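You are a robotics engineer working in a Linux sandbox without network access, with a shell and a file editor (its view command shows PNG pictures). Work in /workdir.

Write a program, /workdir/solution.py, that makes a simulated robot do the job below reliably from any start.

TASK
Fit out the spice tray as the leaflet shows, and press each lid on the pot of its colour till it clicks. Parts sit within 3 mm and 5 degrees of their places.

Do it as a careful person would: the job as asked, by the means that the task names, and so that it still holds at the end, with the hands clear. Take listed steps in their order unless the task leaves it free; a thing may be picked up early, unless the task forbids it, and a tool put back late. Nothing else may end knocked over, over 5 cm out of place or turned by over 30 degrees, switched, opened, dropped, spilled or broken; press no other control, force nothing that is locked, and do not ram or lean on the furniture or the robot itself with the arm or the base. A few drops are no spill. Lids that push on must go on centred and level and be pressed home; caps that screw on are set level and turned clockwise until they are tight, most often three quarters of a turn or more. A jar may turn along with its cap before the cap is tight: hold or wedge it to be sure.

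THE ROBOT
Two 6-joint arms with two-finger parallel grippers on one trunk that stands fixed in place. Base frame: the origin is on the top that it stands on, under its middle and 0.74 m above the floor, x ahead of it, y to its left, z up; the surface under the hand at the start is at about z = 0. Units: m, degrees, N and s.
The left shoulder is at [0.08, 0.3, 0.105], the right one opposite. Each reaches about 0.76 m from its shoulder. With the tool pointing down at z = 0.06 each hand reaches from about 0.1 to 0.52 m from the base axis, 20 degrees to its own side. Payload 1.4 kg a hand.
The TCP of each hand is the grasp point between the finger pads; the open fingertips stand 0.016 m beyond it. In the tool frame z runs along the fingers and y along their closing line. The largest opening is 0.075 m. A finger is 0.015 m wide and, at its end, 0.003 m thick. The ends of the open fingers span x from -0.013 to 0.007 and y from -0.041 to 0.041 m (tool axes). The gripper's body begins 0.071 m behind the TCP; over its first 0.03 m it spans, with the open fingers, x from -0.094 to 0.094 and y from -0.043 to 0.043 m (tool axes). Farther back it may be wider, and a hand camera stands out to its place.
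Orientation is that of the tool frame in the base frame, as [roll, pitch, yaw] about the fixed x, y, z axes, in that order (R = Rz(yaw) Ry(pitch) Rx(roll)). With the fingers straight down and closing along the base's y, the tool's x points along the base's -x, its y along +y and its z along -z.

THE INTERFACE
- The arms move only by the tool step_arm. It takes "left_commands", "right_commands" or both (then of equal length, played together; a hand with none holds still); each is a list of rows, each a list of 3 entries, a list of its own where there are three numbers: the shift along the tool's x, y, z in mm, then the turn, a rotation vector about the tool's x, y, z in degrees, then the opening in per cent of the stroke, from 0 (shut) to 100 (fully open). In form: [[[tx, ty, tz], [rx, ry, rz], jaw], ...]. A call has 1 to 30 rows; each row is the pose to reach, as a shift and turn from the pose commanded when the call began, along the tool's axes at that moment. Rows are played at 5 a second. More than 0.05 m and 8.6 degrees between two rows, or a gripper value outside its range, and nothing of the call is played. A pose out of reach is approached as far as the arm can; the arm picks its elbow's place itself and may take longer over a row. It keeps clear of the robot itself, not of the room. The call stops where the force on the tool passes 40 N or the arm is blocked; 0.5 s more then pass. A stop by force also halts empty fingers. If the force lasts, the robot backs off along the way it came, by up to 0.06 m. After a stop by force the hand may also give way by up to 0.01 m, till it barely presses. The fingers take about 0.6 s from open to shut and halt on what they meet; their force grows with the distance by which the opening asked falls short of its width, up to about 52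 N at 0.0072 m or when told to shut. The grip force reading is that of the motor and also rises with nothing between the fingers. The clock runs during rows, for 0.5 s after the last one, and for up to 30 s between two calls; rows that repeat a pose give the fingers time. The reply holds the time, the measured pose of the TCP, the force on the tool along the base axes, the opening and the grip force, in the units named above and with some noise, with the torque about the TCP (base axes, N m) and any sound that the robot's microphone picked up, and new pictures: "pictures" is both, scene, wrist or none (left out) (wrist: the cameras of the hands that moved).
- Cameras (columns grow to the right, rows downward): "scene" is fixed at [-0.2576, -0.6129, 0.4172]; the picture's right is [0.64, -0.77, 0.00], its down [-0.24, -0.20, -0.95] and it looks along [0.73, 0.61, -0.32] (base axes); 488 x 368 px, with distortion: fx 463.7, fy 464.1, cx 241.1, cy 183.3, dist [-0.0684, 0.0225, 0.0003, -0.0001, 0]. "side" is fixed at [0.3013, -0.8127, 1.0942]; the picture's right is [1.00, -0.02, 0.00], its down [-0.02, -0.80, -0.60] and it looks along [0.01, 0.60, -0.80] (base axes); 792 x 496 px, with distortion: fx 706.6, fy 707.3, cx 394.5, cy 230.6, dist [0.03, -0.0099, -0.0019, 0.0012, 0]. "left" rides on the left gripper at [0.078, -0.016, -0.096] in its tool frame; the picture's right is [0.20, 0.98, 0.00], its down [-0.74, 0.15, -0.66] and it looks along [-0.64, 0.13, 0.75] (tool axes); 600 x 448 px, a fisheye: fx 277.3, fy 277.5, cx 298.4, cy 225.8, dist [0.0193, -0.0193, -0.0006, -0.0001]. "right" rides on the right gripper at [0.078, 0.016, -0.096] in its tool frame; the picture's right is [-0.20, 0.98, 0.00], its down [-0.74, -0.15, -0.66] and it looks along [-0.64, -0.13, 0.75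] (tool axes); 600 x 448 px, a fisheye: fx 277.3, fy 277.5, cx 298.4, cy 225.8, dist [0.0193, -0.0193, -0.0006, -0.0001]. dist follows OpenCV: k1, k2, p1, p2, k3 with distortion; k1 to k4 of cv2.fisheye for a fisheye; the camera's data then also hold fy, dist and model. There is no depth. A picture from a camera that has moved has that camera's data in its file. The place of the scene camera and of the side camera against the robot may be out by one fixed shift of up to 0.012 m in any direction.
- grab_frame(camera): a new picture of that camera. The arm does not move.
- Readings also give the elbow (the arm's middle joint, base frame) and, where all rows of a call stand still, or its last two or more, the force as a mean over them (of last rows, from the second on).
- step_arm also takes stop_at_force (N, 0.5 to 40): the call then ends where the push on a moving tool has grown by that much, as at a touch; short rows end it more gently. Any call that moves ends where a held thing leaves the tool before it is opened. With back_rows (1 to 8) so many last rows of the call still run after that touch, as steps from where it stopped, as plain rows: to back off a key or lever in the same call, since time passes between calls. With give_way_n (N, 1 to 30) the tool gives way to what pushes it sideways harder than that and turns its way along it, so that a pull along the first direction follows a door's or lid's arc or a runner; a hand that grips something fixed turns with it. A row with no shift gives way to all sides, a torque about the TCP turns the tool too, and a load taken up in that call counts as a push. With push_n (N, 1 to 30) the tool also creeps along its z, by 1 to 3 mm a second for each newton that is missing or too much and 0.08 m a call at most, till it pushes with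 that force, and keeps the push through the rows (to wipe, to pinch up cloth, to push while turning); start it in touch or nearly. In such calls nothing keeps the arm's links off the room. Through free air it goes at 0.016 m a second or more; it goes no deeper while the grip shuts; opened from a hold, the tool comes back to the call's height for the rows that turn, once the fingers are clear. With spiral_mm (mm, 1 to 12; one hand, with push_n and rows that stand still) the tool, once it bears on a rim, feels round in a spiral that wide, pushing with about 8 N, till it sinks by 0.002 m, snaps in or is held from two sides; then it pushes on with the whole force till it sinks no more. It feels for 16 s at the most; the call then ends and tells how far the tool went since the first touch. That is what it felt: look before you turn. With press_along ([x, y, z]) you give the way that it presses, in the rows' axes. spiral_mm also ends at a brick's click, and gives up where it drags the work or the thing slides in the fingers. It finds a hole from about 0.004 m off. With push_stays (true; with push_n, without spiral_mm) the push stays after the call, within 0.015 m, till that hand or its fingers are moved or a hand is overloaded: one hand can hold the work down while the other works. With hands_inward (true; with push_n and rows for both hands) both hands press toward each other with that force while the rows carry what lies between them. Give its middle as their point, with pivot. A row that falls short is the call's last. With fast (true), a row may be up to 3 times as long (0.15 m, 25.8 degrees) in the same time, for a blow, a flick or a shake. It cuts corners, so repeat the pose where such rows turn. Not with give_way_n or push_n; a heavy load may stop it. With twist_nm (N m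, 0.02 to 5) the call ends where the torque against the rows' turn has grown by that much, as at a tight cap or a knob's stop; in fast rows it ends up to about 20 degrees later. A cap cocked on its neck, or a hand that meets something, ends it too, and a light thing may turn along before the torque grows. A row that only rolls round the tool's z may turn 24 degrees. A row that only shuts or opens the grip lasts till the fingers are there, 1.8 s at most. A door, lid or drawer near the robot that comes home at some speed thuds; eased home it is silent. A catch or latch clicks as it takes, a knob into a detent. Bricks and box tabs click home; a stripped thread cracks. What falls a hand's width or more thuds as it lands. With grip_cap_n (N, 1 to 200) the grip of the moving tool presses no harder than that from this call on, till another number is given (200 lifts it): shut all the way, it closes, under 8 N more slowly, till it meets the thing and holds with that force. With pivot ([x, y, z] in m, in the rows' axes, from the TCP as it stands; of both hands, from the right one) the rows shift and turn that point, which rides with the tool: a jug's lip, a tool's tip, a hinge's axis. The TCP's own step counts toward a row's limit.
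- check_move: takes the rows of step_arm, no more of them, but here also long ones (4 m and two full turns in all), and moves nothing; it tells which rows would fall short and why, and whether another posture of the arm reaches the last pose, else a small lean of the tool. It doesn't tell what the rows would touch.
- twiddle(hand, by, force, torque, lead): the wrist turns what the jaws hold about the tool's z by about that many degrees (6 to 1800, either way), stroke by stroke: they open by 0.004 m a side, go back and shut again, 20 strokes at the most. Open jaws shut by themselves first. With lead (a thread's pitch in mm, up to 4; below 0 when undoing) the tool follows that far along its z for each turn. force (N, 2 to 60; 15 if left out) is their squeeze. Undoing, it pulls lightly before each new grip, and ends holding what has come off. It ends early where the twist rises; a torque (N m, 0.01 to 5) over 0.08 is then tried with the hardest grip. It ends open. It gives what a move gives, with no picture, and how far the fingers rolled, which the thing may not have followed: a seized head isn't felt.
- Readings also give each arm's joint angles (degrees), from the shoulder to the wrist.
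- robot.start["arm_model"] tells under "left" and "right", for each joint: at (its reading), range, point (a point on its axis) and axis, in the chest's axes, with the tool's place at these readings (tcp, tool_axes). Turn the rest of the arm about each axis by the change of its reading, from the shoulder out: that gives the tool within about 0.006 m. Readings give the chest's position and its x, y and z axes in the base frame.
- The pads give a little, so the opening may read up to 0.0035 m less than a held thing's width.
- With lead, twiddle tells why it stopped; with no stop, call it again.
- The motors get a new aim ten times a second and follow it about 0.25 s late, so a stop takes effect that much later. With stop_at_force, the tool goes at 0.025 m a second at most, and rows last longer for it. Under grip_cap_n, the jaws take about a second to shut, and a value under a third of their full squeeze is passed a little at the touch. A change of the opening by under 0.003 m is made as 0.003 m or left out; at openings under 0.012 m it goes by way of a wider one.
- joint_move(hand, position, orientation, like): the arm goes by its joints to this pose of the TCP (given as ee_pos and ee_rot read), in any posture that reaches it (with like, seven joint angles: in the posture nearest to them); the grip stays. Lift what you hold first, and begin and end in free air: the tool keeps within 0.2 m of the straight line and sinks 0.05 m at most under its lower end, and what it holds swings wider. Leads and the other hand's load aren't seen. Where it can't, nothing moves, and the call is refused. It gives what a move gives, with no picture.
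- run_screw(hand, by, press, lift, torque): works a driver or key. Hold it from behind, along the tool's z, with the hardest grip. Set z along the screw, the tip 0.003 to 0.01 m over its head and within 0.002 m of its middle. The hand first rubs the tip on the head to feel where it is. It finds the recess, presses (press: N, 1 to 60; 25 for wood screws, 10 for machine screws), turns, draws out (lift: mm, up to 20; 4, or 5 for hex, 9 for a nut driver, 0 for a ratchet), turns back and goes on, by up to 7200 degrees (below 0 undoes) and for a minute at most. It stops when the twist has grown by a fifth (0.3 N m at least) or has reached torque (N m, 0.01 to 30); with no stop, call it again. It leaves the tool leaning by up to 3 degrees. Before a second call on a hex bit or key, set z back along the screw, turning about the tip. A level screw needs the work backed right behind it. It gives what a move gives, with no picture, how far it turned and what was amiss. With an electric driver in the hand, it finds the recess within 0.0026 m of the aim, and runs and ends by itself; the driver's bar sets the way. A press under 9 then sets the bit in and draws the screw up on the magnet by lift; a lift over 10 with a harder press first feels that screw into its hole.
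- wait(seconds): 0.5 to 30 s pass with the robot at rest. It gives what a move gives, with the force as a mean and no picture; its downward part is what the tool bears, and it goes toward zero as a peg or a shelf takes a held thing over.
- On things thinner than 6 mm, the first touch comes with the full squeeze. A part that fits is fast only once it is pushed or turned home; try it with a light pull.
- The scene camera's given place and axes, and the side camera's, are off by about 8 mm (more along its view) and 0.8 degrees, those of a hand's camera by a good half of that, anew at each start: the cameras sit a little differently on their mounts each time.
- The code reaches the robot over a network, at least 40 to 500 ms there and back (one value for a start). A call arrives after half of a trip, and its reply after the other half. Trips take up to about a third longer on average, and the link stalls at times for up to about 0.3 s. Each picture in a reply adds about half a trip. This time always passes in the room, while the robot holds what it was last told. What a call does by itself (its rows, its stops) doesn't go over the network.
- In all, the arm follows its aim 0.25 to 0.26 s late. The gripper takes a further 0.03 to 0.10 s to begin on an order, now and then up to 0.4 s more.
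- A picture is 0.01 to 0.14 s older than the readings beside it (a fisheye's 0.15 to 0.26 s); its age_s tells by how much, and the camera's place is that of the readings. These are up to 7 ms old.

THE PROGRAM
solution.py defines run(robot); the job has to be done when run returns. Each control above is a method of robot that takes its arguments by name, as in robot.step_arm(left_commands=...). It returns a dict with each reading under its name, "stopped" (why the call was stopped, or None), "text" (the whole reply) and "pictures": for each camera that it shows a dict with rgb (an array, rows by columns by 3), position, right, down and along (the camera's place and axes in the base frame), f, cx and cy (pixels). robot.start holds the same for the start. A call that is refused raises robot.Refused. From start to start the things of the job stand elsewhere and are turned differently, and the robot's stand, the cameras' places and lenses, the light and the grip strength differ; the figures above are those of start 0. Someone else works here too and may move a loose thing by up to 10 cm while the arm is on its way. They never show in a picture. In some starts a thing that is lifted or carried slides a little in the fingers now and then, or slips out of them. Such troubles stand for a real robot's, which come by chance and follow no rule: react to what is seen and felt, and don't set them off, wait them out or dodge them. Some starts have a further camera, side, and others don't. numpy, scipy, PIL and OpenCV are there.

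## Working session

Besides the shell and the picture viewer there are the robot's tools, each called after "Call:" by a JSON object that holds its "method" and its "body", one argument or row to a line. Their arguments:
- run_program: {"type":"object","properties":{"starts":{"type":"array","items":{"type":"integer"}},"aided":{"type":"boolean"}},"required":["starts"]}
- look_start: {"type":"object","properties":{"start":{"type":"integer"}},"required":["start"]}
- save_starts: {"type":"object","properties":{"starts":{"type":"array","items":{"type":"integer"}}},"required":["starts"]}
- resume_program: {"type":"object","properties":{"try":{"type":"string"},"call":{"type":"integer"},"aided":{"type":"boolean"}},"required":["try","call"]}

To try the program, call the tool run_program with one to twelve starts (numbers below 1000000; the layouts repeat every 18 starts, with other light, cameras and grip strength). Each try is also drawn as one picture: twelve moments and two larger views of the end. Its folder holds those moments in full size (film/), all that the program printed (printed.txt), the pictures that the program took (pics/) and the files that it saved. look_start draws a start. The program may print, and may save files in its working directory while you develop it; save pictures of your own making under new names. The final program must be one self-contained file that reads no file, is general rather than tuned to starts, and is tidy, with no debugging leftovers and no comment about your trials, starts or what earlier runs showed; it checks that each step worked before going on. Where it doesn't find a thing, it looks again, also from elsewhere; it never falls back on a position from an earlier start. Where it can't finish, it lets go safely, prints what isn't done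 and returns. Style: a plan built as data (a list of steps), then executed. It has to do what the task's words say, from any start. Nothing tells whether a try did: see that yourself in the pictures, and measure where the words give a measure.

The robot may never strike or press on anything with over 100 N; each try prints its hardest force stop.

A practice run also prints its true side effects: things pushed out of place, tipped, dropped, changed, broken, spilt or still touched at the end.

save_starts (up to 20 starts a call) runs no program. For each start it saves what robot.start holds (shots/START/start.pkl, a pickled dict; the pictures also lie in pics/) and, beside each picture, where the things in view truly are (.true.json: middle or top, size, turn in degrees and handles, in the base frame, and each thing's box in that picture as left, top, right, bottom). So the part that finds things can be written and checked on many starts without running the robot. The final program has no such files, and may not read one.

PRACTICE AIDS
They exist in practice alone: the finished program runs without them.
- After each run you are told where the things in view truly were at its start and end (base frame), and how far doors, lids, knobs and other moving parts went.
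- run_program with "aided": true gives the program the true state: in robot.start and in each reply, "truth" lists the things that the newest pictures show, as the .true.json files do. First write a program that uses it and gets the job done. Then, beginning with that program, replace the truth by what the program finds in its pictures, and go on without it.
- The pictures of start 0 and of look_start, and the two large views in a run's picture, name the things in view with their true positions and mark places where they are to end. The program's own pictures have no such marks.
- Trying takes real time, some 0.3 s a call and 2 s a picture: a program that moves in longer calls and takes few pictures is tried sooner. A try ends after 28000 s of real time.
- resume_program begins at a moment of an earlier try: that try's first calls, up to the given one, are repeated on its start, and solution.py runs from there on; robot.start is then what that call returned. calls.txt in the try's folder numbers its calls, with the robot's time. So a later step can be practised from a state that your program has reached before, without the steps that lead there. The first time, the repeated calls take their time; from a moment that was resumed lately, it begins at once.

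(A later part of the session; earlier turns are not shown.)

```bash
cd /workdir && cat src/j_plan.py src/e_arm.py
```

```text
# ---------------------------------------------------------------- the job

TRIES = 6


@dataclass
class Step:
    skill: callable
    part: Thing
    place: np.ndarray       # the part's pose in the tray's frame
    base: Thing = None      # the pot that a lid goes on


def make_plan():
    """The steps of the leaflet, in its order."""
    plan = [Step(slot, make_divider("long divider"), shift(TRAY_FLOOR * Z))]
    plan += [Step(slot, make_divider("short divider"),
                  shift([x * CELL_PITCH, 0, TRAY_FLOOR]) @ turn(Z, 90 * DEG)) for x in (0.5, -0.5)]
    pots = [Step(stand, make_pot(colour), shift([x * CELL_PITCH, y * CELL_PITCH, TRAY_FLOOR]))
            for colour, y, x in zip(COLOURS, *grid((0.5, -0.5), (1, 0, -1)))]
    lids = [Step(cap, make_lid(pot.part.colour), pot.place @ shift((POT_HEIGHT - PLUG_DEPTH) * Z), pot.part)
            for pot in pots]
    return plan + pots + lids + [replace(lid, skill=trim) for lid in lids]


def persist(bench, action, *arguments):
    """Do an action; after a setback, recover and do it again.  Tell whether it got done."""
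    for attempt in range(TRIES):
        try:
            if attempt:
                recover(bench)
            action(bench, *arguments)
            return True
        except (Setback, bench.robot.Refused) as setback:
            print(f"setback: {setback}")
            LOG("SETBACK", setback)
    return False


def run(robot):
    plan = make_plan()
    bench = Bench(robot, list(dict.fromkeys(step.part for step in plan)))
    if persist(bench, Bench.survey):
        MARK(bench, plan)
        while plan and persist(bench, plan[0].skill, plan[0]):
            plan.pop(0)
            MARK(bench, plan)
    for step in plan:
        print(f"not done: {step.skill.__name__} the {step.part.name}")
    persist(bench, withdraw)
# ---------------------------------------------------------------- the hand

STROKE = 75 * MM
GREY_PATCH = np.s_[425:445, 270:330]

# The outline of each finger of the left hand as its camera sees it, in mm: from the outer
# root over the tip to the inner root, with y counted outward from the pad.
FINGER_OUTLINES = np.array([
    [(7.35, 24.07, -60.41), (7.6, 23.94, -55.18), (7.66, 7.04, -14.6), (5.21, 2.93, 16.05),
     (4.83, 0.05, 16.0), (-10.44, -0.22, 10.68), (-55.9, 2.58, -42.1)],
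    [(4.32, 24.41, -66.62), (8.08, 20.67, -50.45), (8.15, 5.38, -14.4), (5.17, 2.95, 16.02),
     (4.71, 0.08, 15.94), (-7.07, -0.3, 14.74), (-48.18, 1.82, -32.06)]]) * MM


def at_fingers(points, width):
    """Points of one finger, or of each, put on both fingers of an opened hand."""
    return (points + Y * width / 2) * np.array([[[1, -1, 1]], [[1, 1, 1]]])


def along(corners, count=6):
    """Points on the lines from each corner to the next."""
    return np.concatenate(np.linspace(corners[:-1], corners[1:], count))


def hand_screens(side, width, held):
    """Groups of points in the tool's frame that span what the hand hides from its camera."""
    front = np.array([(7, 0, -60), (8, 25, -60), (8, 24, -54), (8, 7, -15), (7, 0, -15)]) * MM
    tip = np.array([(8, 0, -15), (8, 7, -15), (5, 3, 16), (5, 0, 16), (8, 0, -15)]) * MM
    flare = np.array([(5, 0, 16), (-7, 0, 16), (-56, 0, -40), (-90, 0, -50), (-90, 38, -50),
                      (7, 0, -60), (7, 0, -15)]) * MM
    body = np.array([(8, -56, -58), (8, 56, -58), (8, 56, -130), (8, -56, -130), (8, -56, -58),
                     (-95, -62, -55), (-95, 62, -55)]) * MM
    parts = (front, tip) if held else (front, tip, flare)
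    return [along(body)] + [points for part in parts for points in at_fingers(along(part), width)]


def hand_points(side, width):
    """Points on the outside of the hand, in the tool's frame."""
    ridges = [[(5, 0, 16), (7, 0, -15), (7, 0, -58)], [(5, 3, 16), (8, 7, -15), (8, 24, -55)],
              [(5, 0, 16), (-6, 0, 16), (-20, 0, -2), (-40, 0, -21), (-90, 0, -45)],
              [(5, 3, 16), (-6, 3, 16), (-20, 8, -2), (-40, 18, -21), (-90, 40, -45)]]
    fingers = np.concatenate([along(np.array(ridge) * MM, 4) for ridge in ridges])
    body = np.stack(grid((-95, -44, 8), np.linspace(-62, 62, 5), (-60,)), -1)
    camera = np.array([(x, y + (16 if side == "right" else -16), z) for y in (-16, 0, 16)
                       for x, z in ((66, -100), (87, -88), (103, -110))])
    wrist = np.concatenate([36 * Tube.circle(1, 1) + (-44, 0, z) for z in (-120, -190)])
    return np.concatenate([*at_fingers(np.unique(fingers, axis=0), width),
                           body * MM, camera * MM, wrist * MM])


# ---------------------------------------------------------------- the arms

class Arm:
    """One arm.  Its poses are true ones: readings corrected by the offsets of its joints."""

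    def __init__(self, robot, side):
        self.robot, self.side, self.reply = robot, side, robot.start
        self.chain = Chain(robot.start, side)
        self.outward = np.sign(self.chain.base[1])
        self.offsets = np.zeros(6)
        self.opening = STROKE
        self.aim = self.read_pose
        self.load, self.grip, self.span = None, None, 0.0     # a held part, its pose and its width
        picture = robot.start["pictures"][side]
        axes = np.array([picture[name] for name in ("right", "down", "along")]).T
        self.mount = inverse(self.read_pose) @ frame(axes, picture["position"])
        grey = picture["rgb"][GREY_PATCH].mean((0, 1))
        self.balance = 80 / np.median(picture["rgb"][:200, 100:500].max(2)) * grey.mean() / grey

    def read(self, name):
        return np.array(self.reply[f"{self.side}_{name}"])

    @property
    def read_pose(self):
        axes = Rotation.from_euler("xyz", self.read("ee_rot"), degrees=True).as_matrix()
        return frame(axes, self.read("ee_pos"))

    @property
    def joints(self):
        return self.chain.solve(self.read_pose)

    @property
    def pose(self):
        return self.chain.forward(self.joints + self.offsets)

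    @property
    def target(self):
        """The pose to which the tool is drawn."""
        return self.chain.forward(self.chain.solve(self.aim) + self.offsets)

    @property
    def width(self):
        return float(self.read("gripper_width"))

    def holds(self):
        """Whether the fingers stand as far apart as the held part is wide."""
        return self.width > 1.5 * MM and -4 * MM < self.width - self.span < 2.5 * MM

    def margin(self, poses):
        """How far the joints are from their ends at these poses; below 0 out of reach."""
        return self.chain.margin(self.chain.solve(poses) - self.offsets)

    def stance(self, bearing, radius, height, lean, roll=0):
        """A pose round the arm's base, pointing down and outward; angles in degrees."""
        return (shift(self.chain.base) @ turn(Z, self.outward * bearing * DEG)
                @ shift([radius, 0, height]) @ turn(Y, -lean * DEG)
                @ turn(Z, self.outward * roll * DEG) @ FINGERS_DOWN)

    def gazes(self, spot, leans, roll, distance):
        """For each lean, the pose from which the camera looks at a spot over the fingers."""
        bearing = heading(spot - self.chain.base) * self.outward / DEG
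        poses = np.array([self.stance(bearing, 0, 0, lean, roll) for lean in leans])
        sight = origin(poses @ self.mount @ shift(distance * unit(np.array([0, -0.33, 1]))))
        return shift(spot - sight) @ poses

    def loaded(self, pose, force, point):
        """The pose to draw the tool to, so that it stays at a pose and pushes at a point."""
        joints = self.chain.solve(pose)
        nudges = self.chain.forward(joints + 1e-4 * np.eye(6)) @ inverse(pose)
        levers = (carry(nudges, point[None])[:, 0] - point) / 1e-4
        limits = self.chain.range.T + self.offsets + [[DEG], [-DEG]]
        return self.chain.forward(np.clip(joints + levers @ force / STIFFNESS, *limits))

    def play(self, poses, opening=None, gain=1.0, **options):
        """Make one call that leads the tool through the poses.

        The gain is the share of the present miss that is made up for.  It is 0 while the hand
        bears on something: the soft arm then presses as a spring that is drawn to the poses.
        """
        if opening is not None:
            self.opening = opening
        aims = self.chain.forward(self.chain.solve(np.array(poses)) - self.offsets)
        jaw = float(np.clip(100 * self.opening / STROKE, 0, 100))
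        steps = [to_step(pose) for pose in inverse(blend(self.aim, self.read_pose, gain)) @ aims]
        options[f"{self.side}_commands"] = [
            [(step[:3] / MM).tolist(), (step[3:] / DEG).tolist(), jaw] for step in steps]
        self.reply = self.robot.step_arm(**options)
        self.aim = self.read_pose if self.reply["stopped"] else aims[-1]

    def follow(self, route, opening=None, look=False, gain=1.0, pace=1.0):
        """Follow a close-set row of poses; with look, return the view from the last."""
        steps = np.array([to_step(step) for step in inverse(route[:-1]) @ route[1:]])
        rows = np.r_[0, np.cumsum(np.maximum(norm(steps[:, :3]) / ROW_SHIFT,
                                             norm(steps[:, 3:]) / ROW_TURN))] / pace
        marks = np.linspace(0, rows[-1], int(rows[-1]) + 2)[1:]
        poses = [blend(route[int(i)], route[min(int(i) + 1, len(steps))], i % 1)
                 for i in np.interp(marks, rows, np.arange(len(route)))]
        while len(poses) > 28:
            self.play(poses[:26], opening, gain)
            self.expect_free_way()
            poses, gain = poses[26:], 0
        options = {"pictures": "wrist"} if look else {}
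        self.play(poses + poses[-1:] * (2 if look else 1), opening, gain, **options)
        self.expect_free_way()
        return View(self, self.reply["pictures"][self.side]) if look else None

    def expect_free_way(self):
        if self.reply["stopped"]:
            raise Setback(f"the {self.side} arm was stopped: {self.reply['stopped']}")

    def go(self, *poses, opening=None, look=False, gain=1.0, pace=1.0):
        """Move straight from pose to pose."""
        route = np.array([blend(self.target, self.pose, gain), *poses])
        return self.follow(route, opening, look, gain, pace)

    def error_to(self, pose):
        """The largest distance by which points round the fingertips miss a pose."""
        points = 40 * MM * np.r_[np.eye(3), -np.eye(3)]
        return norm(carry(pose, points) - carry(self.pose, points)).max()

    def look(self):
        return self.go(self.target, look=True, gain=0)

    def settle(self, pose, tolerance, point, gain=1.0):
        """Move to a pose, and nudge on against friction till a point of the tool is near its place."""
        self.go(pose, gain=gain, pace=0.3)
        for _ in range(7):
            if norm(origin((self.pose - pose) @ shift(point)) * [1, 1, 0.5]) > tolerance:
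                self.play([pose], gain=0.6)
                self.expect_free_way()

    def squeeze(self, opening):
        self.play([self.target] * 2, opening, gain=0)

    def outline(self, poses, width):
        """Points on the hand and on the motor of the wrist, for each pose of the tool."""
        rim = rotate(turn(self.chain.axes[4], np.arange(6) * np.pi / 3), 34 * MM * self.chain.axes[1])
        motor = self.chain.wrist + 105 * MM * self.chain.axes[4] + rim
        return np.concatenate([carry(poses, hand_points(self.side, width)),
                               carry(self.chain.link(self.chain.solve(poses), 4), motor)], -2)


ROW_SHIFT = 35 * MM
ROW_TURN = 7.5 * DEG
STIFFNESS = np.array([75, 75, 75, 10, 10, 10])      # of the joints, in N m a radian
```

```bash
cd /workdir && cat src/a_geometry.py src/b_shapes.py
```

```text
"""Fit out the spice tray: dividers, pots and lids, in the order of the leaflet.

The hands' cameras find every part by fitting solid models to the pictures.  Each
camera is calibrated against its own fingertips and each arm against the tray, and
the last centimetres of every move are steered by what the camera shows.
Lengths are in metres and angles in radians unless a name or a comment says otherwise.
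"""
from dataclasses import dataclass, replace
from operator import itemgetter

import cv2
import numpy as np
from scipy.optimize import least_squares
from scipy.spatial.transform import Rotation

MM = 1e-3
DEG = np.pi / 180
X, Y, Z = np.eye(3)
score_of = itemgetter(1)


class Setback(Exception):
    """A step did not work out; it may be tried again."""


# ---------------------------------------------------------------- poses
# A pose is a 4 x 4 matrix.  All helpers also take stacks of them.

def norm(v):
    return np.linalg.norm(v, axis=-1)


def unit(v):
    return v / (norm(v)[..., None] + 1e-12)


def dot(a, b):
    return (a * b).sum(-1)


def shift(offset):
    offset = np.asarray(offset, float)
    pose = np.zeros(offset.shape[:-1] + (4, 4)) + np.eye(4)
    pose[..., :3, 3] = offset
    return pose


def turn(axis, angle, centre=(0, 0, 0)):
    """The turn by an angle about the line through a centre."""
    vector = np.asarray(axis) * np.asarray(angle, float)[..., None]
    pose = np.zeros(vector.shape[:-1] + (4, 4)) + np.eye(4)
    matrices = Rotation.from_rotvec(vector.reshape(-1, 3)).as_matrix()
    pose[..., :3, :3] = matrices.reshape(vector.shape + (3,))
    return shift(centre) @ pose @ shift(-np.asarray(centre))


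def inverse(pose):
    return np.linalg.inv(pose)


def origin(pose):
    return pose[..., :3, 3]


def rotate(pose, vector):
    return (pose[..., :3, :3] @ np.asarray(vector, float)[..., None])[..., 0]


def carry(pose, points):
    """Points (n x 3) of a pose's frame, in the outer frame."""
    return points @ np.swapaxes(pose[..., :3, :3], -1, -2) + origin(pose)[..., None, :]


def frame(axes, position):
    pose = shift(position)
    pose[:3, :3] = Rotation.from_matrix(axes).as_matrix()
    return pose


def from_step(step):
    """The pose for a shift and a rotation vector, six numbers in all."""
    return shift(step[:3]) @ turn(step[3:], 1.0)


def to_step(pose):
    return np.r_[origin(pose), Rotation.from_matrix(pose[:3, :3]).as_rotvec()]


def blend(start, end, share):
    """The pose a share of the straight way from start to end."""
    return start @ from_step(share * to_step(inverse(start) @ end))


def angle_about(axis, a, b):
    return np.arctan2(dot(axis, np.cross(a, b)), dot(a, b) - dot(a, axis) * dot(b, axis))


def tilt_of(pose):
    return np.arccos(np.clip(pose[..., 2, 2], -1, 1))


def heading(vector):
    return np.arctan2(vector[..., 1], vector[..., 0])


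def grid(*axes):
    """All combinations of the given values, as one flat array for each argument."""
    return [a.ravel() for a in np.meshgrid(*axes, indexing="ij")]


FINGERS_DOWN = turn(Y, np.pi)


# ---------------------------------------------------------------- kinematics

class Chain:
    """Closed-form kinematics of an arm: a swivel, three parallel hinges and a wrist."""

    def __init__(self, start, side):
        model = start["arm_model"][side]
        chest = frame(np.array(start["chest axes"]).T, start["chest position"])
        used = [i for i, (low, high) in enumerate(model["range"]) if high > low]
        self.rest = np.radians(model["at"])[used]
        self.range = np.radians(model["range"])[used]
        self.points = carry(chest, np.array(model["point"])[used])
        self.axes = unit(rotate(chest, np.array(model["axis"])[used]))
        self.tool = chest @ frame(np.array(model["tool_axes"]).T, model["tcp"])
        self.base = self.points[0] * [1, 1, 0]
        self.wrist = self.points[4] + self.axes[4] * dot(self.points[5] - self.points[4],
                                                         self.axes[4])
        straight = self.rest[2] - angle_about(self.axes[1], *np.diff(self.points[1:4], axis=0))
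        self.range[2, 0] = max(self.range[2, 0], straight + 10 * DEG)

    def link(self, joints, count):
        """How the part of the arm behind so many joints has moved from its rest."""
        pose = np.eye(4)
        for i in range(count):
            pose = pose @ turn(self.axes[i], joints[..., i] - self.rest[i], self.points[i])
        return pose

    def forward(self, joints):
        return self.link(joints, 6) @ self.tool

    def solve(self, pose):
        """The joint angles for a pose; beyond reach, the elbow's are out of range."""
        swivel, hinge, _, _, bend, roll = self.axes
        shoulder, elbow, cuff = self.points[1:4]
        motion = pose @ inverse(self.tool)
        wrist = rotate(motion, self.wrist) + origin(motion)
        first = angle_about(swivel, self.wrist - self.base, wrist - self.base)
        motion = turn(swivel, -first, self.base) @ motion
        wrist = rotate(motion, self.wrist) + origin(motion)
        pointing = rotate(motion, roll)
        fifth = (np.arcsin(np.clip(dot(pointing, hinge), -1, 1)) - np.arcsin(dot(roll, hinge))
                 ) * np.sign(dot(np.cross(bend, roll), hinge))
        pitch = angle_about(hinge, roll, pointing)
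        sixth = angle_about(roll, rotate(inverse(motion), hinge), rotate(turn(bend, -fifth), hinge))
        span = wrist - rotate(turn(hinge, pitch), self.wrist - cuff) - shoulder
        upper, fore = elbow - shoulder, cuff - elbow
        cosine = (norm(span) ** 2 - norm(upper) ** 2 - norm(fore) ** 2) / (
            2 * norm(upper) * norm(fore))
        third = np.arccos(np.clip(cosine, -1, 1)) - angle_about(hinge, upper, fore)
        second = angle_about(hinge, upper + rotate(turn(hinge, third), fore), span)
        fourth = pitch - second - third
        return self.rest + np.stack([first, second, third, fourth, fifth, sixth], -1)

    def margin(self, joints):
        """How far the nearest joint is from its end."""
        return np.minimum(joints - self.range[:, 0], self.range[:, 1] - joints).min(-1)


# ---------------------------------------------------------------- solids
# Solids are given in mm.  Each tells where rays hit it, where its edges and faces lie
# and how far points are from it.

def spaced(low, high, step):
    """The middles of equal pieces of a range, each about a step long."""
    count = max(1, round((high - low) / step))
    return low + (np.arange(count) + 0.5) * (high - low) / count


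class Block:
    def __init__(self, material, *ranges):
        self.material = material
        self.low, self.high = np.sort(ranges).T * MM

    def hit(self, eye, rays):
        """The depth at which each ray enters, and through which kind of face."""
        ends = np.array([self.low - eye, self.high - eye])[:, None] / (rays + 1e-12)
        near, far = ends.min(0), ends.max(0)
        depth = near.max(-1)
        return np.where((depth > 0) & (depth < far.min(-1)), depth, FAR), near.argmax(-1)

    def edges(self, eye, step):
        """Points on the edges, with the edges' directions."""
        for axis in range(3):
            values = list(zip(self.low, self.high))
            values[axis] = spaced(*values[axis], step)
            points = np.stack(grid(*values), -1)
            yield points, np.eye(3)[axis] + 0 * points

    def faces(self, step):
        """Points on the faces, with normals as long as the areas that they stand for."""
        size = self.high - self.low
        for axis in range(3):
            for level, sign in ((self.low[axis], -1), (self.high[axis], 1)):
                values = [spaced(low, high, step) for low, high in zip(self.low, self.high)]
                values[axis] = [level]
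                points = np.stack(grid(*values), -1)
                area = size.prod() / size[axis] / len(points)
                yield points, sign * area * np.eye(3)[axis] + 0 * points

    def distance(self, points):
        beyond = np.maximum(self.low - points, points - self.high)
        return norm(np.maximum(beyond, 0)) + np.minimum(beyond.max(-1), 0)


class Tube:
    """An upright cylinder, maybe hollow.  A blunt upper edge shows only as an outline."""

    def __init__(self, material, radii, heights, blunt=False):
        self.material, self.blunt = material, blunt
        self.inner, self.outer = np.array(radii) * MM
        self.bottom, self.top = np.array(heights) * MM

    def hit(self, eye, rays):
        def crossings(radius):
            square = dot(rays[:, :2], rays[:, :2]) + 1e-12
            middle = -rays[:, :2] @ eye[:2] / square
            gap = middle ** 2 - (eye[:2] @ eye[:2] - radius ** 2) / square
            half = np.sqrt(abs(gap)) * np.sign(gap)
            return middle - half, middle + half

        caps = (np.array([[self.bottom], [self.top]]) - eye[2]) / (rays[:, 2] + 1e-12)
        wall_in, wall_out = crossings(self.outer)
        bore_in, bore_out = crossings(self.inner)
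        depth = np.maximum(caps.min(0), wall_in)
        in_bore = (bore_in < depth) & (depth < bore_out)
        face = np.where(in_bore, 1, np.where(wall_in < depth, 2, 0))
        depth = np.where(in_bore, bore_out, depth)
        return np.where((depth > 0) & (depth < np.minimum(caps.max(0), wall_out)), depth, FAR), face

    @staticmethod
    def circle(radius, step):
        angles = spaced(0, 2 * np.pi, min(step / radius, 0.8))
        return np.stack([np.cos(angles), np.sin(angles), 0 * angles], -1)

    def edges(self, eye, step):
        for radius in filter(None, (self.inner, self.outer)):
            spokes = self.circle(radius, step)
            shown = spokes[spokes @ eye < radius] if self.blunt else spokes
            yield radius * spokes + self.bottom * Z, np.cross(Z, spokes)
            yield radius * shown + self.top * Z, np.cross(Z, shown)
        if norm(eye[:2]) > self.outer:
            aside = np.arccos(self.outer / norm(eye[:2]))
            angles, heights = grid(heading(eye) + np.array([-aside, aside]),
                                   spaced(self.bottom, self.top, step))
            points = np.stack([self.outer * np.cos(angles), self.outer * np.sin(angles), heights], -1)
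            yield points, Z + 0 * points

    def faces(self, step):
        spokes = self.circle(self.outer, step)
        heights = spaced(self.bottom, self.top, step)
        area = 2 * np.pi * self.outer * (self.top - self.bottom) / len(spokes) / len(heights)
        for height in heights:
            yield self.outer * spokes + height * Z, area * spokes
        radii = spaced(self.inner, self.outer, step)
        for radius in radii:
            spokes = self.circle(radius, step)
            area = 2 * np.pi * radius * (self.outer - self.inner) / len(spokes) / len(radii)
            for height, sign in ((self.bottom, -1), (self.top, 1)):
                yield radius * spokes + height * Z, sign * area * Z + 0 * spokes

    def distance(self, points):
        beyond = np.stack([norm(points[..., :2]) - self.outer,
                           np.maximum(self.bottom - points[..., 2], points[..., 2] - self.top)], -1)
        return norm(np.maximum(beyond, 0)) + np.minimum(beyond.max(-1), 0)


class Thing:
    """A rigid thing.  Its frame lies in the middle of its underside, with z up.

    The solids show it as it is; the hull is a plainer form without hollows.
    """

    def __init__(self, kind, colour, solids, hull, step):
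        self.kind, self.colour, self.solids, self.hull = kind, colour, solids, hull
        self.round = isinstance(hull[0], Tube)
        self.name = f"{colour} {kind}" if colour in COLOURS else kind
        self.step = step * MM
        self.pose, self.merit, self.placed = None, 0.0, False
        self.skin = []
        for solid in hull:
            points, normals = map(np.concatenate, zip(*solid.faces(2.5 * self.step)))
            bare = self.distance(points + 0.2 * MM * unit(normals)) > 0
            self.skin.append((solid.material, points[bare], normals[bare]))
        self.corners = np.concatenate([points for solid in hull
                                       for points, _ in solid.edges(Z, 2.5 * self.step)])
        self.middle = (self.corners.min(0) + self.corners.max(0)) / 2
        self.radius = norm(self.corners - self.middle).max()

    @property
    def centre(self):
        return origin(self.pose @ shift(self.middle))

    def distance(self, points):
        return np.min([solid.distance(points) for solid in self.hull], 0)

    def lowest(self, poses):
        return carry(poses, self.corners)[..., 2].min(-1)

    def rested(self, poses, level):
        """The poses, raised or lowered till the thing rests on a level."""
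        return shift(Z * (level - self.lowest(poses))[..., None]) @ poses

    def cast(self, eye, rays):
        """For rays in the thing's frame: the depth, the material and the kind of face met."""
        depths, faces = map(np.array, zip(*(solid.hit(eye, rays) for solid in self.solids)))
        first, each = depths.argmin(0), np.arange(len(rays))
        materials = np.array([MATERIALS.index(solid.material) for solid in self.solids])
        met = depths[first, each] < FAR
        return depths[first, each], np.where(met, materials[first], 0), faces[first, each] * met


# ---------------------------------------------------------------- the parts

FAR = 9.0
COLOURS = ("green", "yellow", "red", "black", "orange", "blue")
MATERIALS = ("unknown", "wood", "hollow", "tray", "paper", "board", "hand") + COLOURS
BOARD_TOP = 18 * MM
TRAY_FLOOR = 8 * MM
TRAY_TOP = 36 * MM
CELL_PITCH = 56 * MM
POT_HEIGHT = 42 * MM
PLUG_DEPTH = 6 * MM


def make_tray():
    solids = [Block("tray", (-86, 86), (-58, 58), (1, 8.3))]
    for s in (-1, 1):
        solids += [Block("tray", (-91, 91), (s * 58, s * 63), (1, 36)),
                   Block("tray", (s * 86, s * 91), (-58, 58), (1, 36))]
        solids += [Block("tray", span, (s * 54, s * 58), (8, 36))
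                   for span in ((-86, -30.3), (-25.7, 25.7), (30.3, 86))]
        solids += [Block("tray", (s * 82, s * 86), span, (8, 36))
                   for span in ((-54, -2.3), (2.3, 54))]
    return Thing("tray", "tray", solids, [Block("tray", (-91, 91), (-63, 63), (0, 36))], 5)


def make_divider(kind):
    if kind == "long divider":
        half, whole, notched = 85.5, (0, 14), (14, 28)
        spans = ((-half, -30.3), (-25.7, 25.7), (30.3, half))
    else:
        half, whole, notched = 57.5, (14, 28), (0, 14)
        spans = ((-half, -2.3), (2.3, half))
    solids = [Block("wood", (-half, half), (-2, 2), whole)]
    solids += [Block("wood", span, (-2, 2), notched) for span in spans]
    return Thing(kind, "wood", solids, [Block("wood", (-half, half), (-2, 2), (0, 28))], 2.5)


def make_pot(colour):
    rim = Tube("wood", (17.65, 21.8), (35, 42))
    solids = [rim, Tube(colour, (17.8, 21.8), (0.8, 35)), Tube(colour, (0, 17.8), (0.8, 2)),
              Tube("hollow", (17.64, 17.8), (2, 41.99)), Tube("hollow", (0, 17.8), (2, 4))]
    hull = [rim, Tube(colour, (0, 21.8), (0, 35)), Tube("hollow", (0, 17.65), (35, 42))]
    return Thing("pot", colour, solids, hull, 2.5)


def make_lid(colour):
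    solids = [Tube("wood", (0, 17.3), (0, 6)), Tube(colour, (0, 22.1), (6, 9.6), blunt=True),
              Tube(colour, (0, 7.2), (9.6, 22.4), blunt=True)]
    return Thing("lid", colour, solids, solids, 2)


def make_board(depth):
    slab = [Block("board", (-depth / 2, depth / 2), (-121, 121), (0, 18))]
    return Thing("board", "board", slab, slab, 8)


def make_leaflet():
    sheet = [Block("paper", (-210, 210), (-3, 3), (0, 300))]
    return Thing("leaflet", "paper", sheet, sheet, 12)


def make_post(position, height):
    """The foot of an arm or of the trunk, with a column up to a height in mm."""
    column = [Tube("hand", (0, 55), (0, 100)), Tube("hand", (0, 30), (100, height))]
    post = Thing("post", "hand", column, column, 10)
    post.pose = shift(position)
    return post


def make_plate(position):
    """The plate on which an arm stands."""
    slab = [Block("hand", (-42, 42), (-106, 106), (0, 10))]
    plate = Thing("plate", "hand", slab, slab, 10)
    plate.pose = shift(position)
    return plate
```

```bash
cd /workdir && cat src/c_vision.py src/d_search.py
```

```text
# ---------------------------------------------------------------- pictures

class View:
    """A picture of a hand's camera, with the state of the arm when it was taken."""

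    def __init__(self, arm, picture):
        self.arm, self.joints, self.width = arm, arm.joints, arm.width
        self.focal = np.array([picture["f"], picture["fy"]])
        self.centre = np.array([picture["cx"], picture["cy"]])
        self.lens = np.r_[picture["dist"][::-1], 1]
        self.image = cv2.GaussianBlur(picture["rgb"].astype(np.float32), (0, 0), 0.6)
        self.image *= arm.balance
        self.masks = {held: self.open_to(held) for held in (False, True)}
        self.likeness = classify(self.image, self.masks[False])

    @property
    def tool(self):
        return self.arm.chain.forward(self.joints + self.arm.offsets)

    @property
    def pose(self):
        return self.tool @ self.arm.mount

    def project(self, points):
        """The pixels of points that are given in the camera's frame."""
        aside = np.hypot(points[..., 0], points[..., 1]) + 1e-12
        angle = np.arctan2(aside, points[..., 2])
        bent = angle * np.polyval(self.lens, np.minimum(angle, 1.3) ** 2)
        return points[..., :2] * (bent / aside)[..., None] * self.focal + self.centre

    def rays(self, pixels):
        """The directions of pixels in the camera's frame."""
        offset = (pixels - self.centre) / self.focal
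        angle = bent = norm(offset)[..., None]
        for _ in range(5):
            angle = bent / np.polyval(self.lens, np.minimum(angle, 1.3) ** 2)
        return np.concatenate([unit(offset) * np.sin(angle), np.cos(angle)], -1)

    def cover(self, mask, points, grow=0):
        """Clear the patch of a mask that points in the camera's frame span."""
        if len(points):
            outline = cv2.convexHull(self.project(points).round().astype(np.int32))
            cv2.fillConvexPoly(mask, outline, 0)
            cv2.polylines(mask, [outline], True, 0, 1 + 2 * grow)

    def open_to(self, held=False):
        """1 where the hand does not hide the room (or a thing that it holds), else 0."""
        mask = np.zeros(self.image.shape[:2], np.float32)
        cv2.circle(mask, tuple(self.centre.round().astype(int)), IMAGE_RADIUS, 1, -1)
        mask[[0, -1]] = mask[:, [0, -1]] = 0
        for part in hand_screens(self.arm.side, self.width, held):
            self.cover(mask, carry(inverse(self.arm.mount), part), 2)
        return mask


IMAGE_RADIUS = 282


def sample(image, pixels):
    """An image's values at pixels; 0 outside it."""
    flat = pixels.reshape(-1, pixels.shape[-2], 2).astype(np.float32)
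    values = cv2.remap(image, flat[..., 0], flat[..., 1], cv2.INTER_LINEAR)
    return values.reshape(pixels.shape[:-1] + image.shape[2:])


# How each material looks.  Glow grows with saturation and brightness; tint is saturation
# without the noise of dark pixels; shade is brightness, without highlights, against that around.
LOOKS = {
    "wood": dict(hue=(29, 48), saturation=(0.28, 0.58), brightness=(0.27, 9)),
    "hollow": dict(hue=(28.5, 42), saturation=(0.44, 9), brightness=(-1, 0.38)),
    "tray": dict(hue=(16, 28.5), saturation=(0.42, 9), glow=(-1, 0.96)),
    "paper": dict(saturation=(-1, 0.17), brightness=(0.5, 9)),
    "board": dict(saturation=(-1, 0.12), brightness=(0.17, 0.47)),
    "green": dict(hue=(105, 150), saturation=(0.31, 9)),
    "yellow": dict(hue=(39, 58), saturation=(0.52, 9), glow=(0.85, 9)),
    "red": dict(hue=(-15, 12), saturation=(0.3, 9)),
    "black": dict(tint=(-1, 0.15), shade=(-1, 0.64)),
    "orange": dict(hue=(12, 30), saturation=(0.4, 9), glow=(0.92, 9)),
    "blue": dict(hue=(200, 240), saturation=(0.3, 9))}
SOFTNESS = dict(hue=5, saturation=0.1, brightness=0.12, glow=0.12, tint=0.08, shade=0.25)


def classify(image, mask):
    """For each material, how much each pixel looks like it, from 0 to 1."""
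    hue, saturation, value = cv2.split(cv2.cvtColor(image / 255, cv2.COLOR_RGB2HSV))
    around = cv2.blur(value * mask, (141, 141)) / (cv2.blur(mask, (141, 141)) + 1e-6)
    traits = dict(hue=(hue + 60) % 360 - 60, saturation=saturation, brightness=value,
                  glow=saturation + 0.6 * value, tint=saturation * value / (value + 0.05),
                  shade=cv2.morphologyEx(value, cv2.MORPH_OPEN, np.ones((5, 5))) / (around + 1e-6))
    return {material: np.prod([
        np.clip(0.5 + np.minimum(traits[name] - low, high - traits[name]) / SOFTNESS[name], 0, 1)
        for name, (low, high) in look.items()], 0) for material, look in LOOKS.items()}


# ---------------------------------------------------------------- fitting models to pictures

def pixel_normals(view, local, points, tangents):
    """The pixels of edge points, and the directions across the edges there."""
    pixels = view.project(carry(local, points))
    ahead = unit(view.project(carry(local, points + 0.1 * MM * tangents)) - pixels)
    return pixels, ahead[:, ::-1] * [1, -1]


def hidden(view, rays, depths, others):
    """Which points (rays in the camera's frame, and depths) lie behind other things."""
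    behind = np.zeros(len(rays), bool)
    for other in others:
        camera = inverse(other.pose) @ view.pose
        towards, turned = other.middle - origin(camera), rotate(camera, rays)
        near = norm(np.cross(turned, towards)) < other.radius
        if near.any():
            behind[near] |= other.cast(origin(camera), turned[near])[0] < depths[near] - MM
    return behind


def visible_edges(view, thing, pose, others):
    """Points on the edges that a view shows clearly, their directions and the two materials."""
    local = inverse(view.pose) @ pose
    eye = origin(inverse(local))
    points, tangents = map(np.concatenate, zip(*(
        edge for solid in thing.solids for edge in solid.edges(eye, thing.step))))
    pixels, across = pixel_normals(view, local, points, tangents)
    probes = view.rays(pixels + np.array([-1.5, -0.04, 0.04, 1.5])[:, None, None] * across)
    depth, material, face = (values.reshape(4, -1) for values in
                             thing.cast(eye, probes.reshape(-1, 3) @ local[:3, :3]))
    surface, distance = 3 * material + face, norm(points - eye)
    keep = ((abs(depth[1:3].min(0) - distance) < 2 * MM)
            & ((surface[1] != surface[2]) | (abs(depth[1] - depth[2]) > 3 * MM))
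            & (surface[0] == surface[1]) & (surface[2] == surface[3])
            & (sample(view.masks[thing is view.arm.load], pixels) > 0.9))
    if thing.colour == "wood":
        keep &= material[1] != material[2]      # a divider's edges are rounded: only its outline is sharp
    keep[keep] = ~hidden(view, probes[1, keep], distance[keep], others)
    return points[keep], tangents[keep], material[1:3, keep]


def seek_edges(view, pixels, across, sides, span):
    """How far from each pixel its edge lies, and how clear it is.

    Over a wide span the edge is where the expected materials meet, over a narrow one
    where the colour changes most.
    """
    offsets = np.arange(-span - 2, span + 2.1, 0.5)
    lines = pixels[:, None] + offsets[:, None] * across[:, None]
    if span > 3:
        profile = sum(sample(view.likeness[MATERIALS[m]], lines)
                      * (1.0 * (sides[1] == m) - (sides[0] == m))[:, None]
                      for m in set(sides.ravel()) - {0}) + 0 * lines[..., 0]
        strength = sum(np.roll(profile, -k, 1) - np.roll(profile, k, 1) for k in (2, 4)) / 1.5
    else:
        sideways = (across[:, ::-1] * [1, -1])[:, None]
        profile = sum(sample(view.image, lines + k * sideways) for k in (-1, 0, 1)) / 3
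        strength = (norm(np.roll(profile, -1, 1) - np.roll(profile, 1, 1))
                    / (norm(profile) + 100) - 0.012) / 0.04
    best = 4 + (strength * np.exp(-0.5 * (offsets / span) ** 2))[:, 4:-4].argmax(1)
    before, peak, after = (strength[np.arange(len(best)), best + k] for k in (-1, 0, 1))
    refined = np.clip((after - before) / np.maximum(2 * peak - before - after, 1e-6), -2, 2)
    return offsets[best] + refined / 4, np.clip(peak, 0, 1)


def fit_edges(views, edges_of, pose, anchor, spread, spans):
    """Move a pose till its edges lie on those in the views.

    The spread tells how far the pose may be out along and about the anchor's axes.
    Returns the pose and the share of its edges that the views bear out.
    """
    step, stiffness = np.zeros(6), np.diag(np.array(spread) ** -2.0)
    for span in spans:
        poses = np.array([anchor @ from_step(step + nudge) @ inverse(anchor) @ pose
                          for nudge in 1e-4 * np.eye(7, 6, -1)])
        found = []
        for view in views:
            local = inverse(view.pose) @ poses
            points, tangents, sides = edges_of(view, poses[0])
            if len(points):
                pixels, across = pixel_normals(view, local[0], points, tangents)
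                slopes = dot(view.project(carry(local[1:], points)) - pixels, across).T / 1e-4
                found.append((slopes, *seek_edges(view, pixels, across, sides, span)))
        if sum(len(part[0]) for part in found) < 20:
            return pose, 0.0
        slopes, gaps, clarity = map(np.concatenate, zip(*found))
        change = np.zeros(6)
        for width in span * np.array([1, 0.6, 0.4, 0.3, 0.2, 0.2, 0.2, 0.2]):
            weights = clarity / (1 + ((gaps - slopes @ change) / width) ** 2) / (span / 2) ** 2
            change = np.linalg.solve(slopes.T * weights @ slopes + stiffness,
                                     slopes.T * weights @ gaps - stiffness @ step)
        step += change
    support = np.mean(clarity * (abs(gaps - slopes @ change) < 0.4 * span))
    return anchor @ from_step(step) @ inverse(anchor) @ pose, support


def fit(views, thing, pose, spread, others, spans, axes=np.eye(4)):
    """Fit a thing to views; the spread is in mm and degrees, along and about the given axes."""
    anchor = frame(axes[:3, :3], origin(pose @ shift(thing.middle)))
    return fit_edges(views, lambda view, now: visible_edges(view, thing, now, others), pose,
                     anchor, np.array(spread) * np.repeat([MM, DEG], 3), spans)


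def refit(view, thing, guesses, spread, others, axes=np.eye(4)):
    """Fit a thing to a close view from guess after guess, till two fits agree on a good pose."""
    fits = []
    for guess in guesses:
        fits += [fit([view], thing, guess, spread, others, spans, axes)
                 for spans in ((12, 7, 4, 3, 2, 2), (3, 3, 3, 2, 2))]
        fits.sort(key=score_of, reverse=True)
        (best, support), (rival, _) = fits[:2]
        if support > 0.7 and norm(origin(best - rival)) < MM:
            break
    return fits[0]


def scattered(pose, radius):
    """A pose, and a ring of poses round it."""
    return shift(np.r_[[0 * Z], radius * Tube.circle(1, 1)]) @ pose


# ---------------------------------------------------------------- searching for things

# The ways in which each kind of thing may rest: its tilt in degrees, and the height under it.
RESTS = {
    "tray": [(0, 0)],
    "long divider": [(0, BOARD_TOP), (0, BOARD_TOP), (90, 0), (90, BOARD_TOP)],
    "pot": [(0, 0), (0, BOARD_TOP), (30, 0), (30, 0), (90, 0), (90, 0), (90, BOARD_TOP), (180, 0)],
    "lid": [(0, 0), (0, BOARD_TOP), (25, 0), (45, 0), (60, 0), (60, 0), (135, 0), (135, BOARD_TOP)]}
RESTS["short divider"] = RESTS["long divider"]
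SURE = 0.55             # the merit of a pose that needs no second look
PLAUSIBLE = 0.3
GAUDY = ("wood", "hollow", "green", "yellow", "red", "orange", "blue")
MAP_STEP = 4 * MM
MAP_POINTS = np.stack(np.meshgrid(np.arange(0.08, 0.66, MAP_STEP), np.arange(-0.58, 0.58, MAP_STEP),
                                  [0.0], indexing="ij"), -1)[:, :, 0]


def unexplained(view, others):
    """1 where a view shows neither its arm nor one of the other things, else 0."""
    mask, chain = view.masks[False].copy(), view.arm.chain
    upper_arm = np.linspace(*chain.points[1:3], 8)[:, None] + 45 * MM * np.stack(grid(*[(-1, 1)] * 3), -1)
    bodies = [carry(other.pose, other.corners) for other in others if other.kind != "board"]
    for points in bodies + [carry(chain.link(view.joints, 2), upper_arm.reshape(-1, 3))]:
        points = carry(inverse(view.pose), points)
        view.cover(mask, points[unit(points)[:, 2] > 0.3])
    return mask


def chart(views, masks, material, height, unseen=0.0):
    """A map of the table: how far the views show a material at a height over each spot."""
    total = seen = 0
    for view, mask in zip(views, masks):
        points = carry(inverse(view.pose), MAP_POINTS + height * Z)
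        weight = sample(mask, view.project(points)) / norm(points) ** 2
        total += weight * sample(view.likeness[material], view.project(points))
        seen += weight
    return (total + 3 * unseen) / (seen + 3)


def likely_spots(views, masks, thing):
    """The spots of the table where the views show patches of a thing's colours and size."""
    spots, size, height = [], thing.radius / MAP_STEP, 30 * MM
    for material, count in [(thing.colour, 5)] + [("wood", 3)] * (thing.kind == "pot"):
        share = chart(views, masks, material, height)
        contrast = cv2.GaussianBlur(share, (0, 0), size / 3) - cv2.GaussianBlur(share, (0, 0), size)
        for _ in range(count):
            for spot in spots + [view.arm.chain.base + 40 * MM * X for view in views]:
                contrast[norm((MAP_POINTS - spot)[..., :2]) < (45 if spot[2] else 55) * MM] = 0
            if contrast.max() > 0.01:
                spots.append(MAP_POINTS[np.unravel_index(contrast.argmax(), share.shape)] + height * Z)
    return spots


def coverage(views, masks, thing, poses, spot):
    """For each material and pose: how much of it is in view, and how much of that looks right."""
    seen, right = np.zeros((2, len(MATERIALS), len(poses)))
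    for view, mask in zip(views, masks):
        local = (inverse(view.pose) @ poses).astype(np.float32)
        for material, points, normals in thing.skin:
            points = carry(local, points.astype(np.float32))
            facing = -dot(normals.astype(np.float32) @ np.swapaxes(local[:, :3, :3], 1, 2), points)
            pixels = view.project(points)
            area = (np.maximum(facing, 0) / norm(points) ** 3 * sample(mask, pixels)
                    * norm(spot - origin(view.pose)))
            seen[MATERIALS.index(material)] += area.sum(1)
            right[MATERIALS.index(material)] += dot(area, sample(view.likeness[material], pixels))
    return seen, right


def best_rests(views, masks, thing, spot):
    """The poses near a spot that agree best with the views, by a narrowing random search."""
    def poses_of(states):
        x, y, yaw, tilt, level = states.T
        poses = shift(np.c_[x, y, 0 * x]) @ turn(Z, yaw) @ turn(X, tilt) @ shift(-thing.middle)
        return thing.rested(poses, level)

    random = np.random.default_rng(0)
    rests = np.array(RESTS[thing.kind]) * [DEG, 1]
    count, reach = 100, 0.3 * thing.radius
    spread = np.array([reach, reach, 0.5, 12 * DEG, 2 * MM]) * np.ones((len(rests), 1, 5))
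    spread[abs(np.sin(2 * rests[:, 0])) < 0.01, :, 3] = 0
    states = np.concatenate([random.normal(spot[:2], reach, (len(rests), count, 2)),
                             random.uniform(-np.pi, np.pi, (len(rests), count, 1)),
                             rests[:, None].repeat(count, 1)], -1)
    for narrowing in (0.6, 0.4, 0.25, 0.15, 0.1, 0.06, 0.04, 0):
        seen, right = coverage(views, masks, thing, poses_of(states.reshape(-1, 5)), spot)
        scores = (right - 0.4 * seen).sum(0).reshape(states.shape[:2])
        scores /= 0.6 * seen.sum(0).max() + 1e-9
        leading = np.argsort(-scores.max(1))[:max(3, round(narrowing * 12))]
        leading = leading[scores.max(1)[leading] >= scores.max() - narrowing / 2 - 0.08]
        best = np.argsort(-scores[leading], 1)[:, :5, None]
        states, spread = np.take_along_axis(states[leading], best, 1), spread[leading]
        states = np.concatenate([states, random.normal(states.repeat(14, 1), narrowing * spread)], 1)
    return poses_of(states[:, 0])[scores[leading].max(1) > 0.05]


def likelihood(thing, pose, others):
    """1 for a pose in which a thing rests on the table or a board, less for a stranger one."""
    corners = carry(pose, thing.corners)
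    level = corners * [1, 1, 0] + BOARD_TOP / 2 * Z
    outside = np.min([FAR + 0 * level[:, 0]] + [other.distance(carry(inverse(other.pose), level))
                                                for other in others if other.kind == "board"], 0)
    sunk = np.min(corners[:, 2] - BOARD_TOP * (outside < -6 * MM)) < -10 * MM
    afloat = np.min(corners[:, 2] - BOARD_TOP * (outside < 6 * MM)) > 10 * MM
    return (0.65 if sunk or afloat else 1) * (0.75 if tilt_of(pose) > 120 * DEG else 1)


def merit_of(views, masks, thing, pose, others):
    """How well a pose bears up, from 0 to about 1: by its edges, colours and surroundings."""
    centre = origin(pose @ shift(thing.middle))
    seen, right = (sums[:, 0] for sums in coverage(views, masks, thing, pose[None], centre))
    paint, least = MATERIALS.index(thing.colour), 0.1 * thing.radius ** 2
    colours = right.sum() / (seen.sum() + 5 * least) * right[paint] / (seen[paint] + 5 * least)
    supports, weights, spills = [], [], []
    for view, mask in zip(views, masks):
        middle = origin(inverse(view.pose) @ shift(centre))
        ring = unit(np.cross(middle, Tube.circle(1, 0.2))) * thing.radius
        weights.append(sample(mask, view.project(middle + 0.6 * ring)).mean() / norm(middle) + 1e-9)
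        spills.append(sample(view.likeness[thing.colour] * mask, view.project(middle + 1.3 * ring)).mean())
        supports.append(fit([view], thing, pose, (2, 2, 2, 1, 1, 1), others, (3, 2))[1])
    edges = np.average(np.array(supports) * (1 - np.array(spills)) ** 2, 0, weights)
    return np.sqrt(colours) * edges * likelihood(thing, pose, others)


def polish(pose, merit, views, masks, thing, others):
    """Try other tilts of a round thing whose pose is in doubt; return the best pose and its merit."""
    random = np.random.default_rng(0)
    for attempt in range(24 * thing.round):
        if not 0.15 < merit < SURE:
            break
        centre = shift(origin(pose @ shift(thing.middle)))
        step = random.normal(0, [2.5 * MM, 2.5 * MM, MM, 14 * DEG, 14 * DEG, 0])
        trial, _ = fit([views[attempt % len(views)]], thing, centre @ from_step(step) @ inverse(centre) @ pose,
                       (3, 3, 1, 10, 10, 3), others, (3, 3, 3, 2))
        pose, merit = max((pose, merit), (trial, merit_of(views, masks, thing, trial, others)), key=score_of)
    return pose, merit


def search(views, thing, others, spots=None):
    """Find a thing in views, anywhere or near given spots: its likeliest pose and its merit."""
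    masks = [unexplained(view, others) for view in views]
    best = None, 0.0, [], []
    for spot in spots or likely_spots(views, masks, thing):
        ring = spot + thing.radius / 2 * Tube.circle(1, 1)
        worth = np.array([sample(mask, view.project(carry(inverse(view.pose), ring))).mean()
                          / norm(spot - origin(view.pose)) for view, mask in zip(views, masks)])
        chosen = [i for i in np.argsort(-worth) if worth[i] > max(1, 0.4 * worth.max())
                  and views[i].arm is views[worth.argmax()].arm][:3]
        close, clear = [views[i] for i in chosen], [masks[i] for i in chosen]
        for pose in best_rests(close, clear, thing, spot) if chosen else ():
            tilting = 6 if abs(np.sin(2 * tilt_of(pose))) > 0.1 else 1
            pose, _ = fit(close, thing, pose, (3, 3, 2, tilting, tilting, 3), others, (4, 3, 3))
            best = max(best, (pose, merit_of(close, clear, thing, pose, others), close, clear), key=score_of)
        if best[1] > SURE:
            break
    return polish(*best, thing, others)


def find_leaflet(views):
    """The leaflet on its stand, found by its lower border against the table."""
    leaflet = make_leaflet()
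    foot, side = np.linspace(-200, 200, 21), np.linspace(10, 90, 5)
    x, y, yaw = grid(np.arange(0.42, 0.68, 0.005), np.arange(-0.25, 0.25, 0.01), [-4, 0, 4])
    poses = shift(np.c_[x, y, 0 * x]) @ turn(Z, (90 + yaw) * DEG) @ turn(X, 30 * DEG)
    score = 0
    for inward in (1, -1):
        border = np.r_[np.c_[foot, 0 * foot, 0 * foot + 7 * inward],
                       np.c_[0 * side + 210 - 9 * inward, 0 * side, side],
                       np.c_[0 * side - 210 + 9 * inward, 0 * side, side]] * MM
        for view in views:
            pixels = view.project(carry(inverse(view.pose) @ poses, border))
            score += inward * sample((view.likeness["paper"] - 0.5) * view.masks[False], pixels).sum(1)
    leaflet.pose = poses[score.argmax()]
    return leaflet


def find_board(views, depth, others):
    """The board of the given depth (mm) on the side of the arm that took the views."""
    board = make_board(depth)
    masks = [unexplained(view, others) * (1 - np.max([view.likeness[material] for material in GAUDY], 0))
             for view in views]
    evidence = chart(views, masks, "board", BOARD_TOP, 0.6) - 0.6
    span = np.arange(-50, 51) * MAP_STEP
    patch = np.stack(grid(span, span, [BOARD_TOP / 2]), -1)
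    options = []
    for yaw in np.arange(-21, 22, 3) * DEG:
        gaps = board.distance(carry(turn(Z, -yaw), patch)).reshape(len(span), -1)
        score = cv2.filter2D(evidence, -1, 2.0 * (gaps < 0) - (gaps < 16 * MM), borderType=cv2.BORDER_REPLICATE)
        score[MAP_POINTS[..., 1] * views[0].arm.outward < 0] = -np.inf
        spot = MAP_POINTS[np.unravel_index(score.argmax(), score.shape)]
        options.append((score.max(), shift(spot) @ turn(Z, yaw)))
    pose = max(options, key=lambda option: option[0])[1]
    board.pose, _ = fit(views, board, pose, (4, 4, 1, 0.3, 0.3, 2), others, (8, 5, 4))
    return board
```

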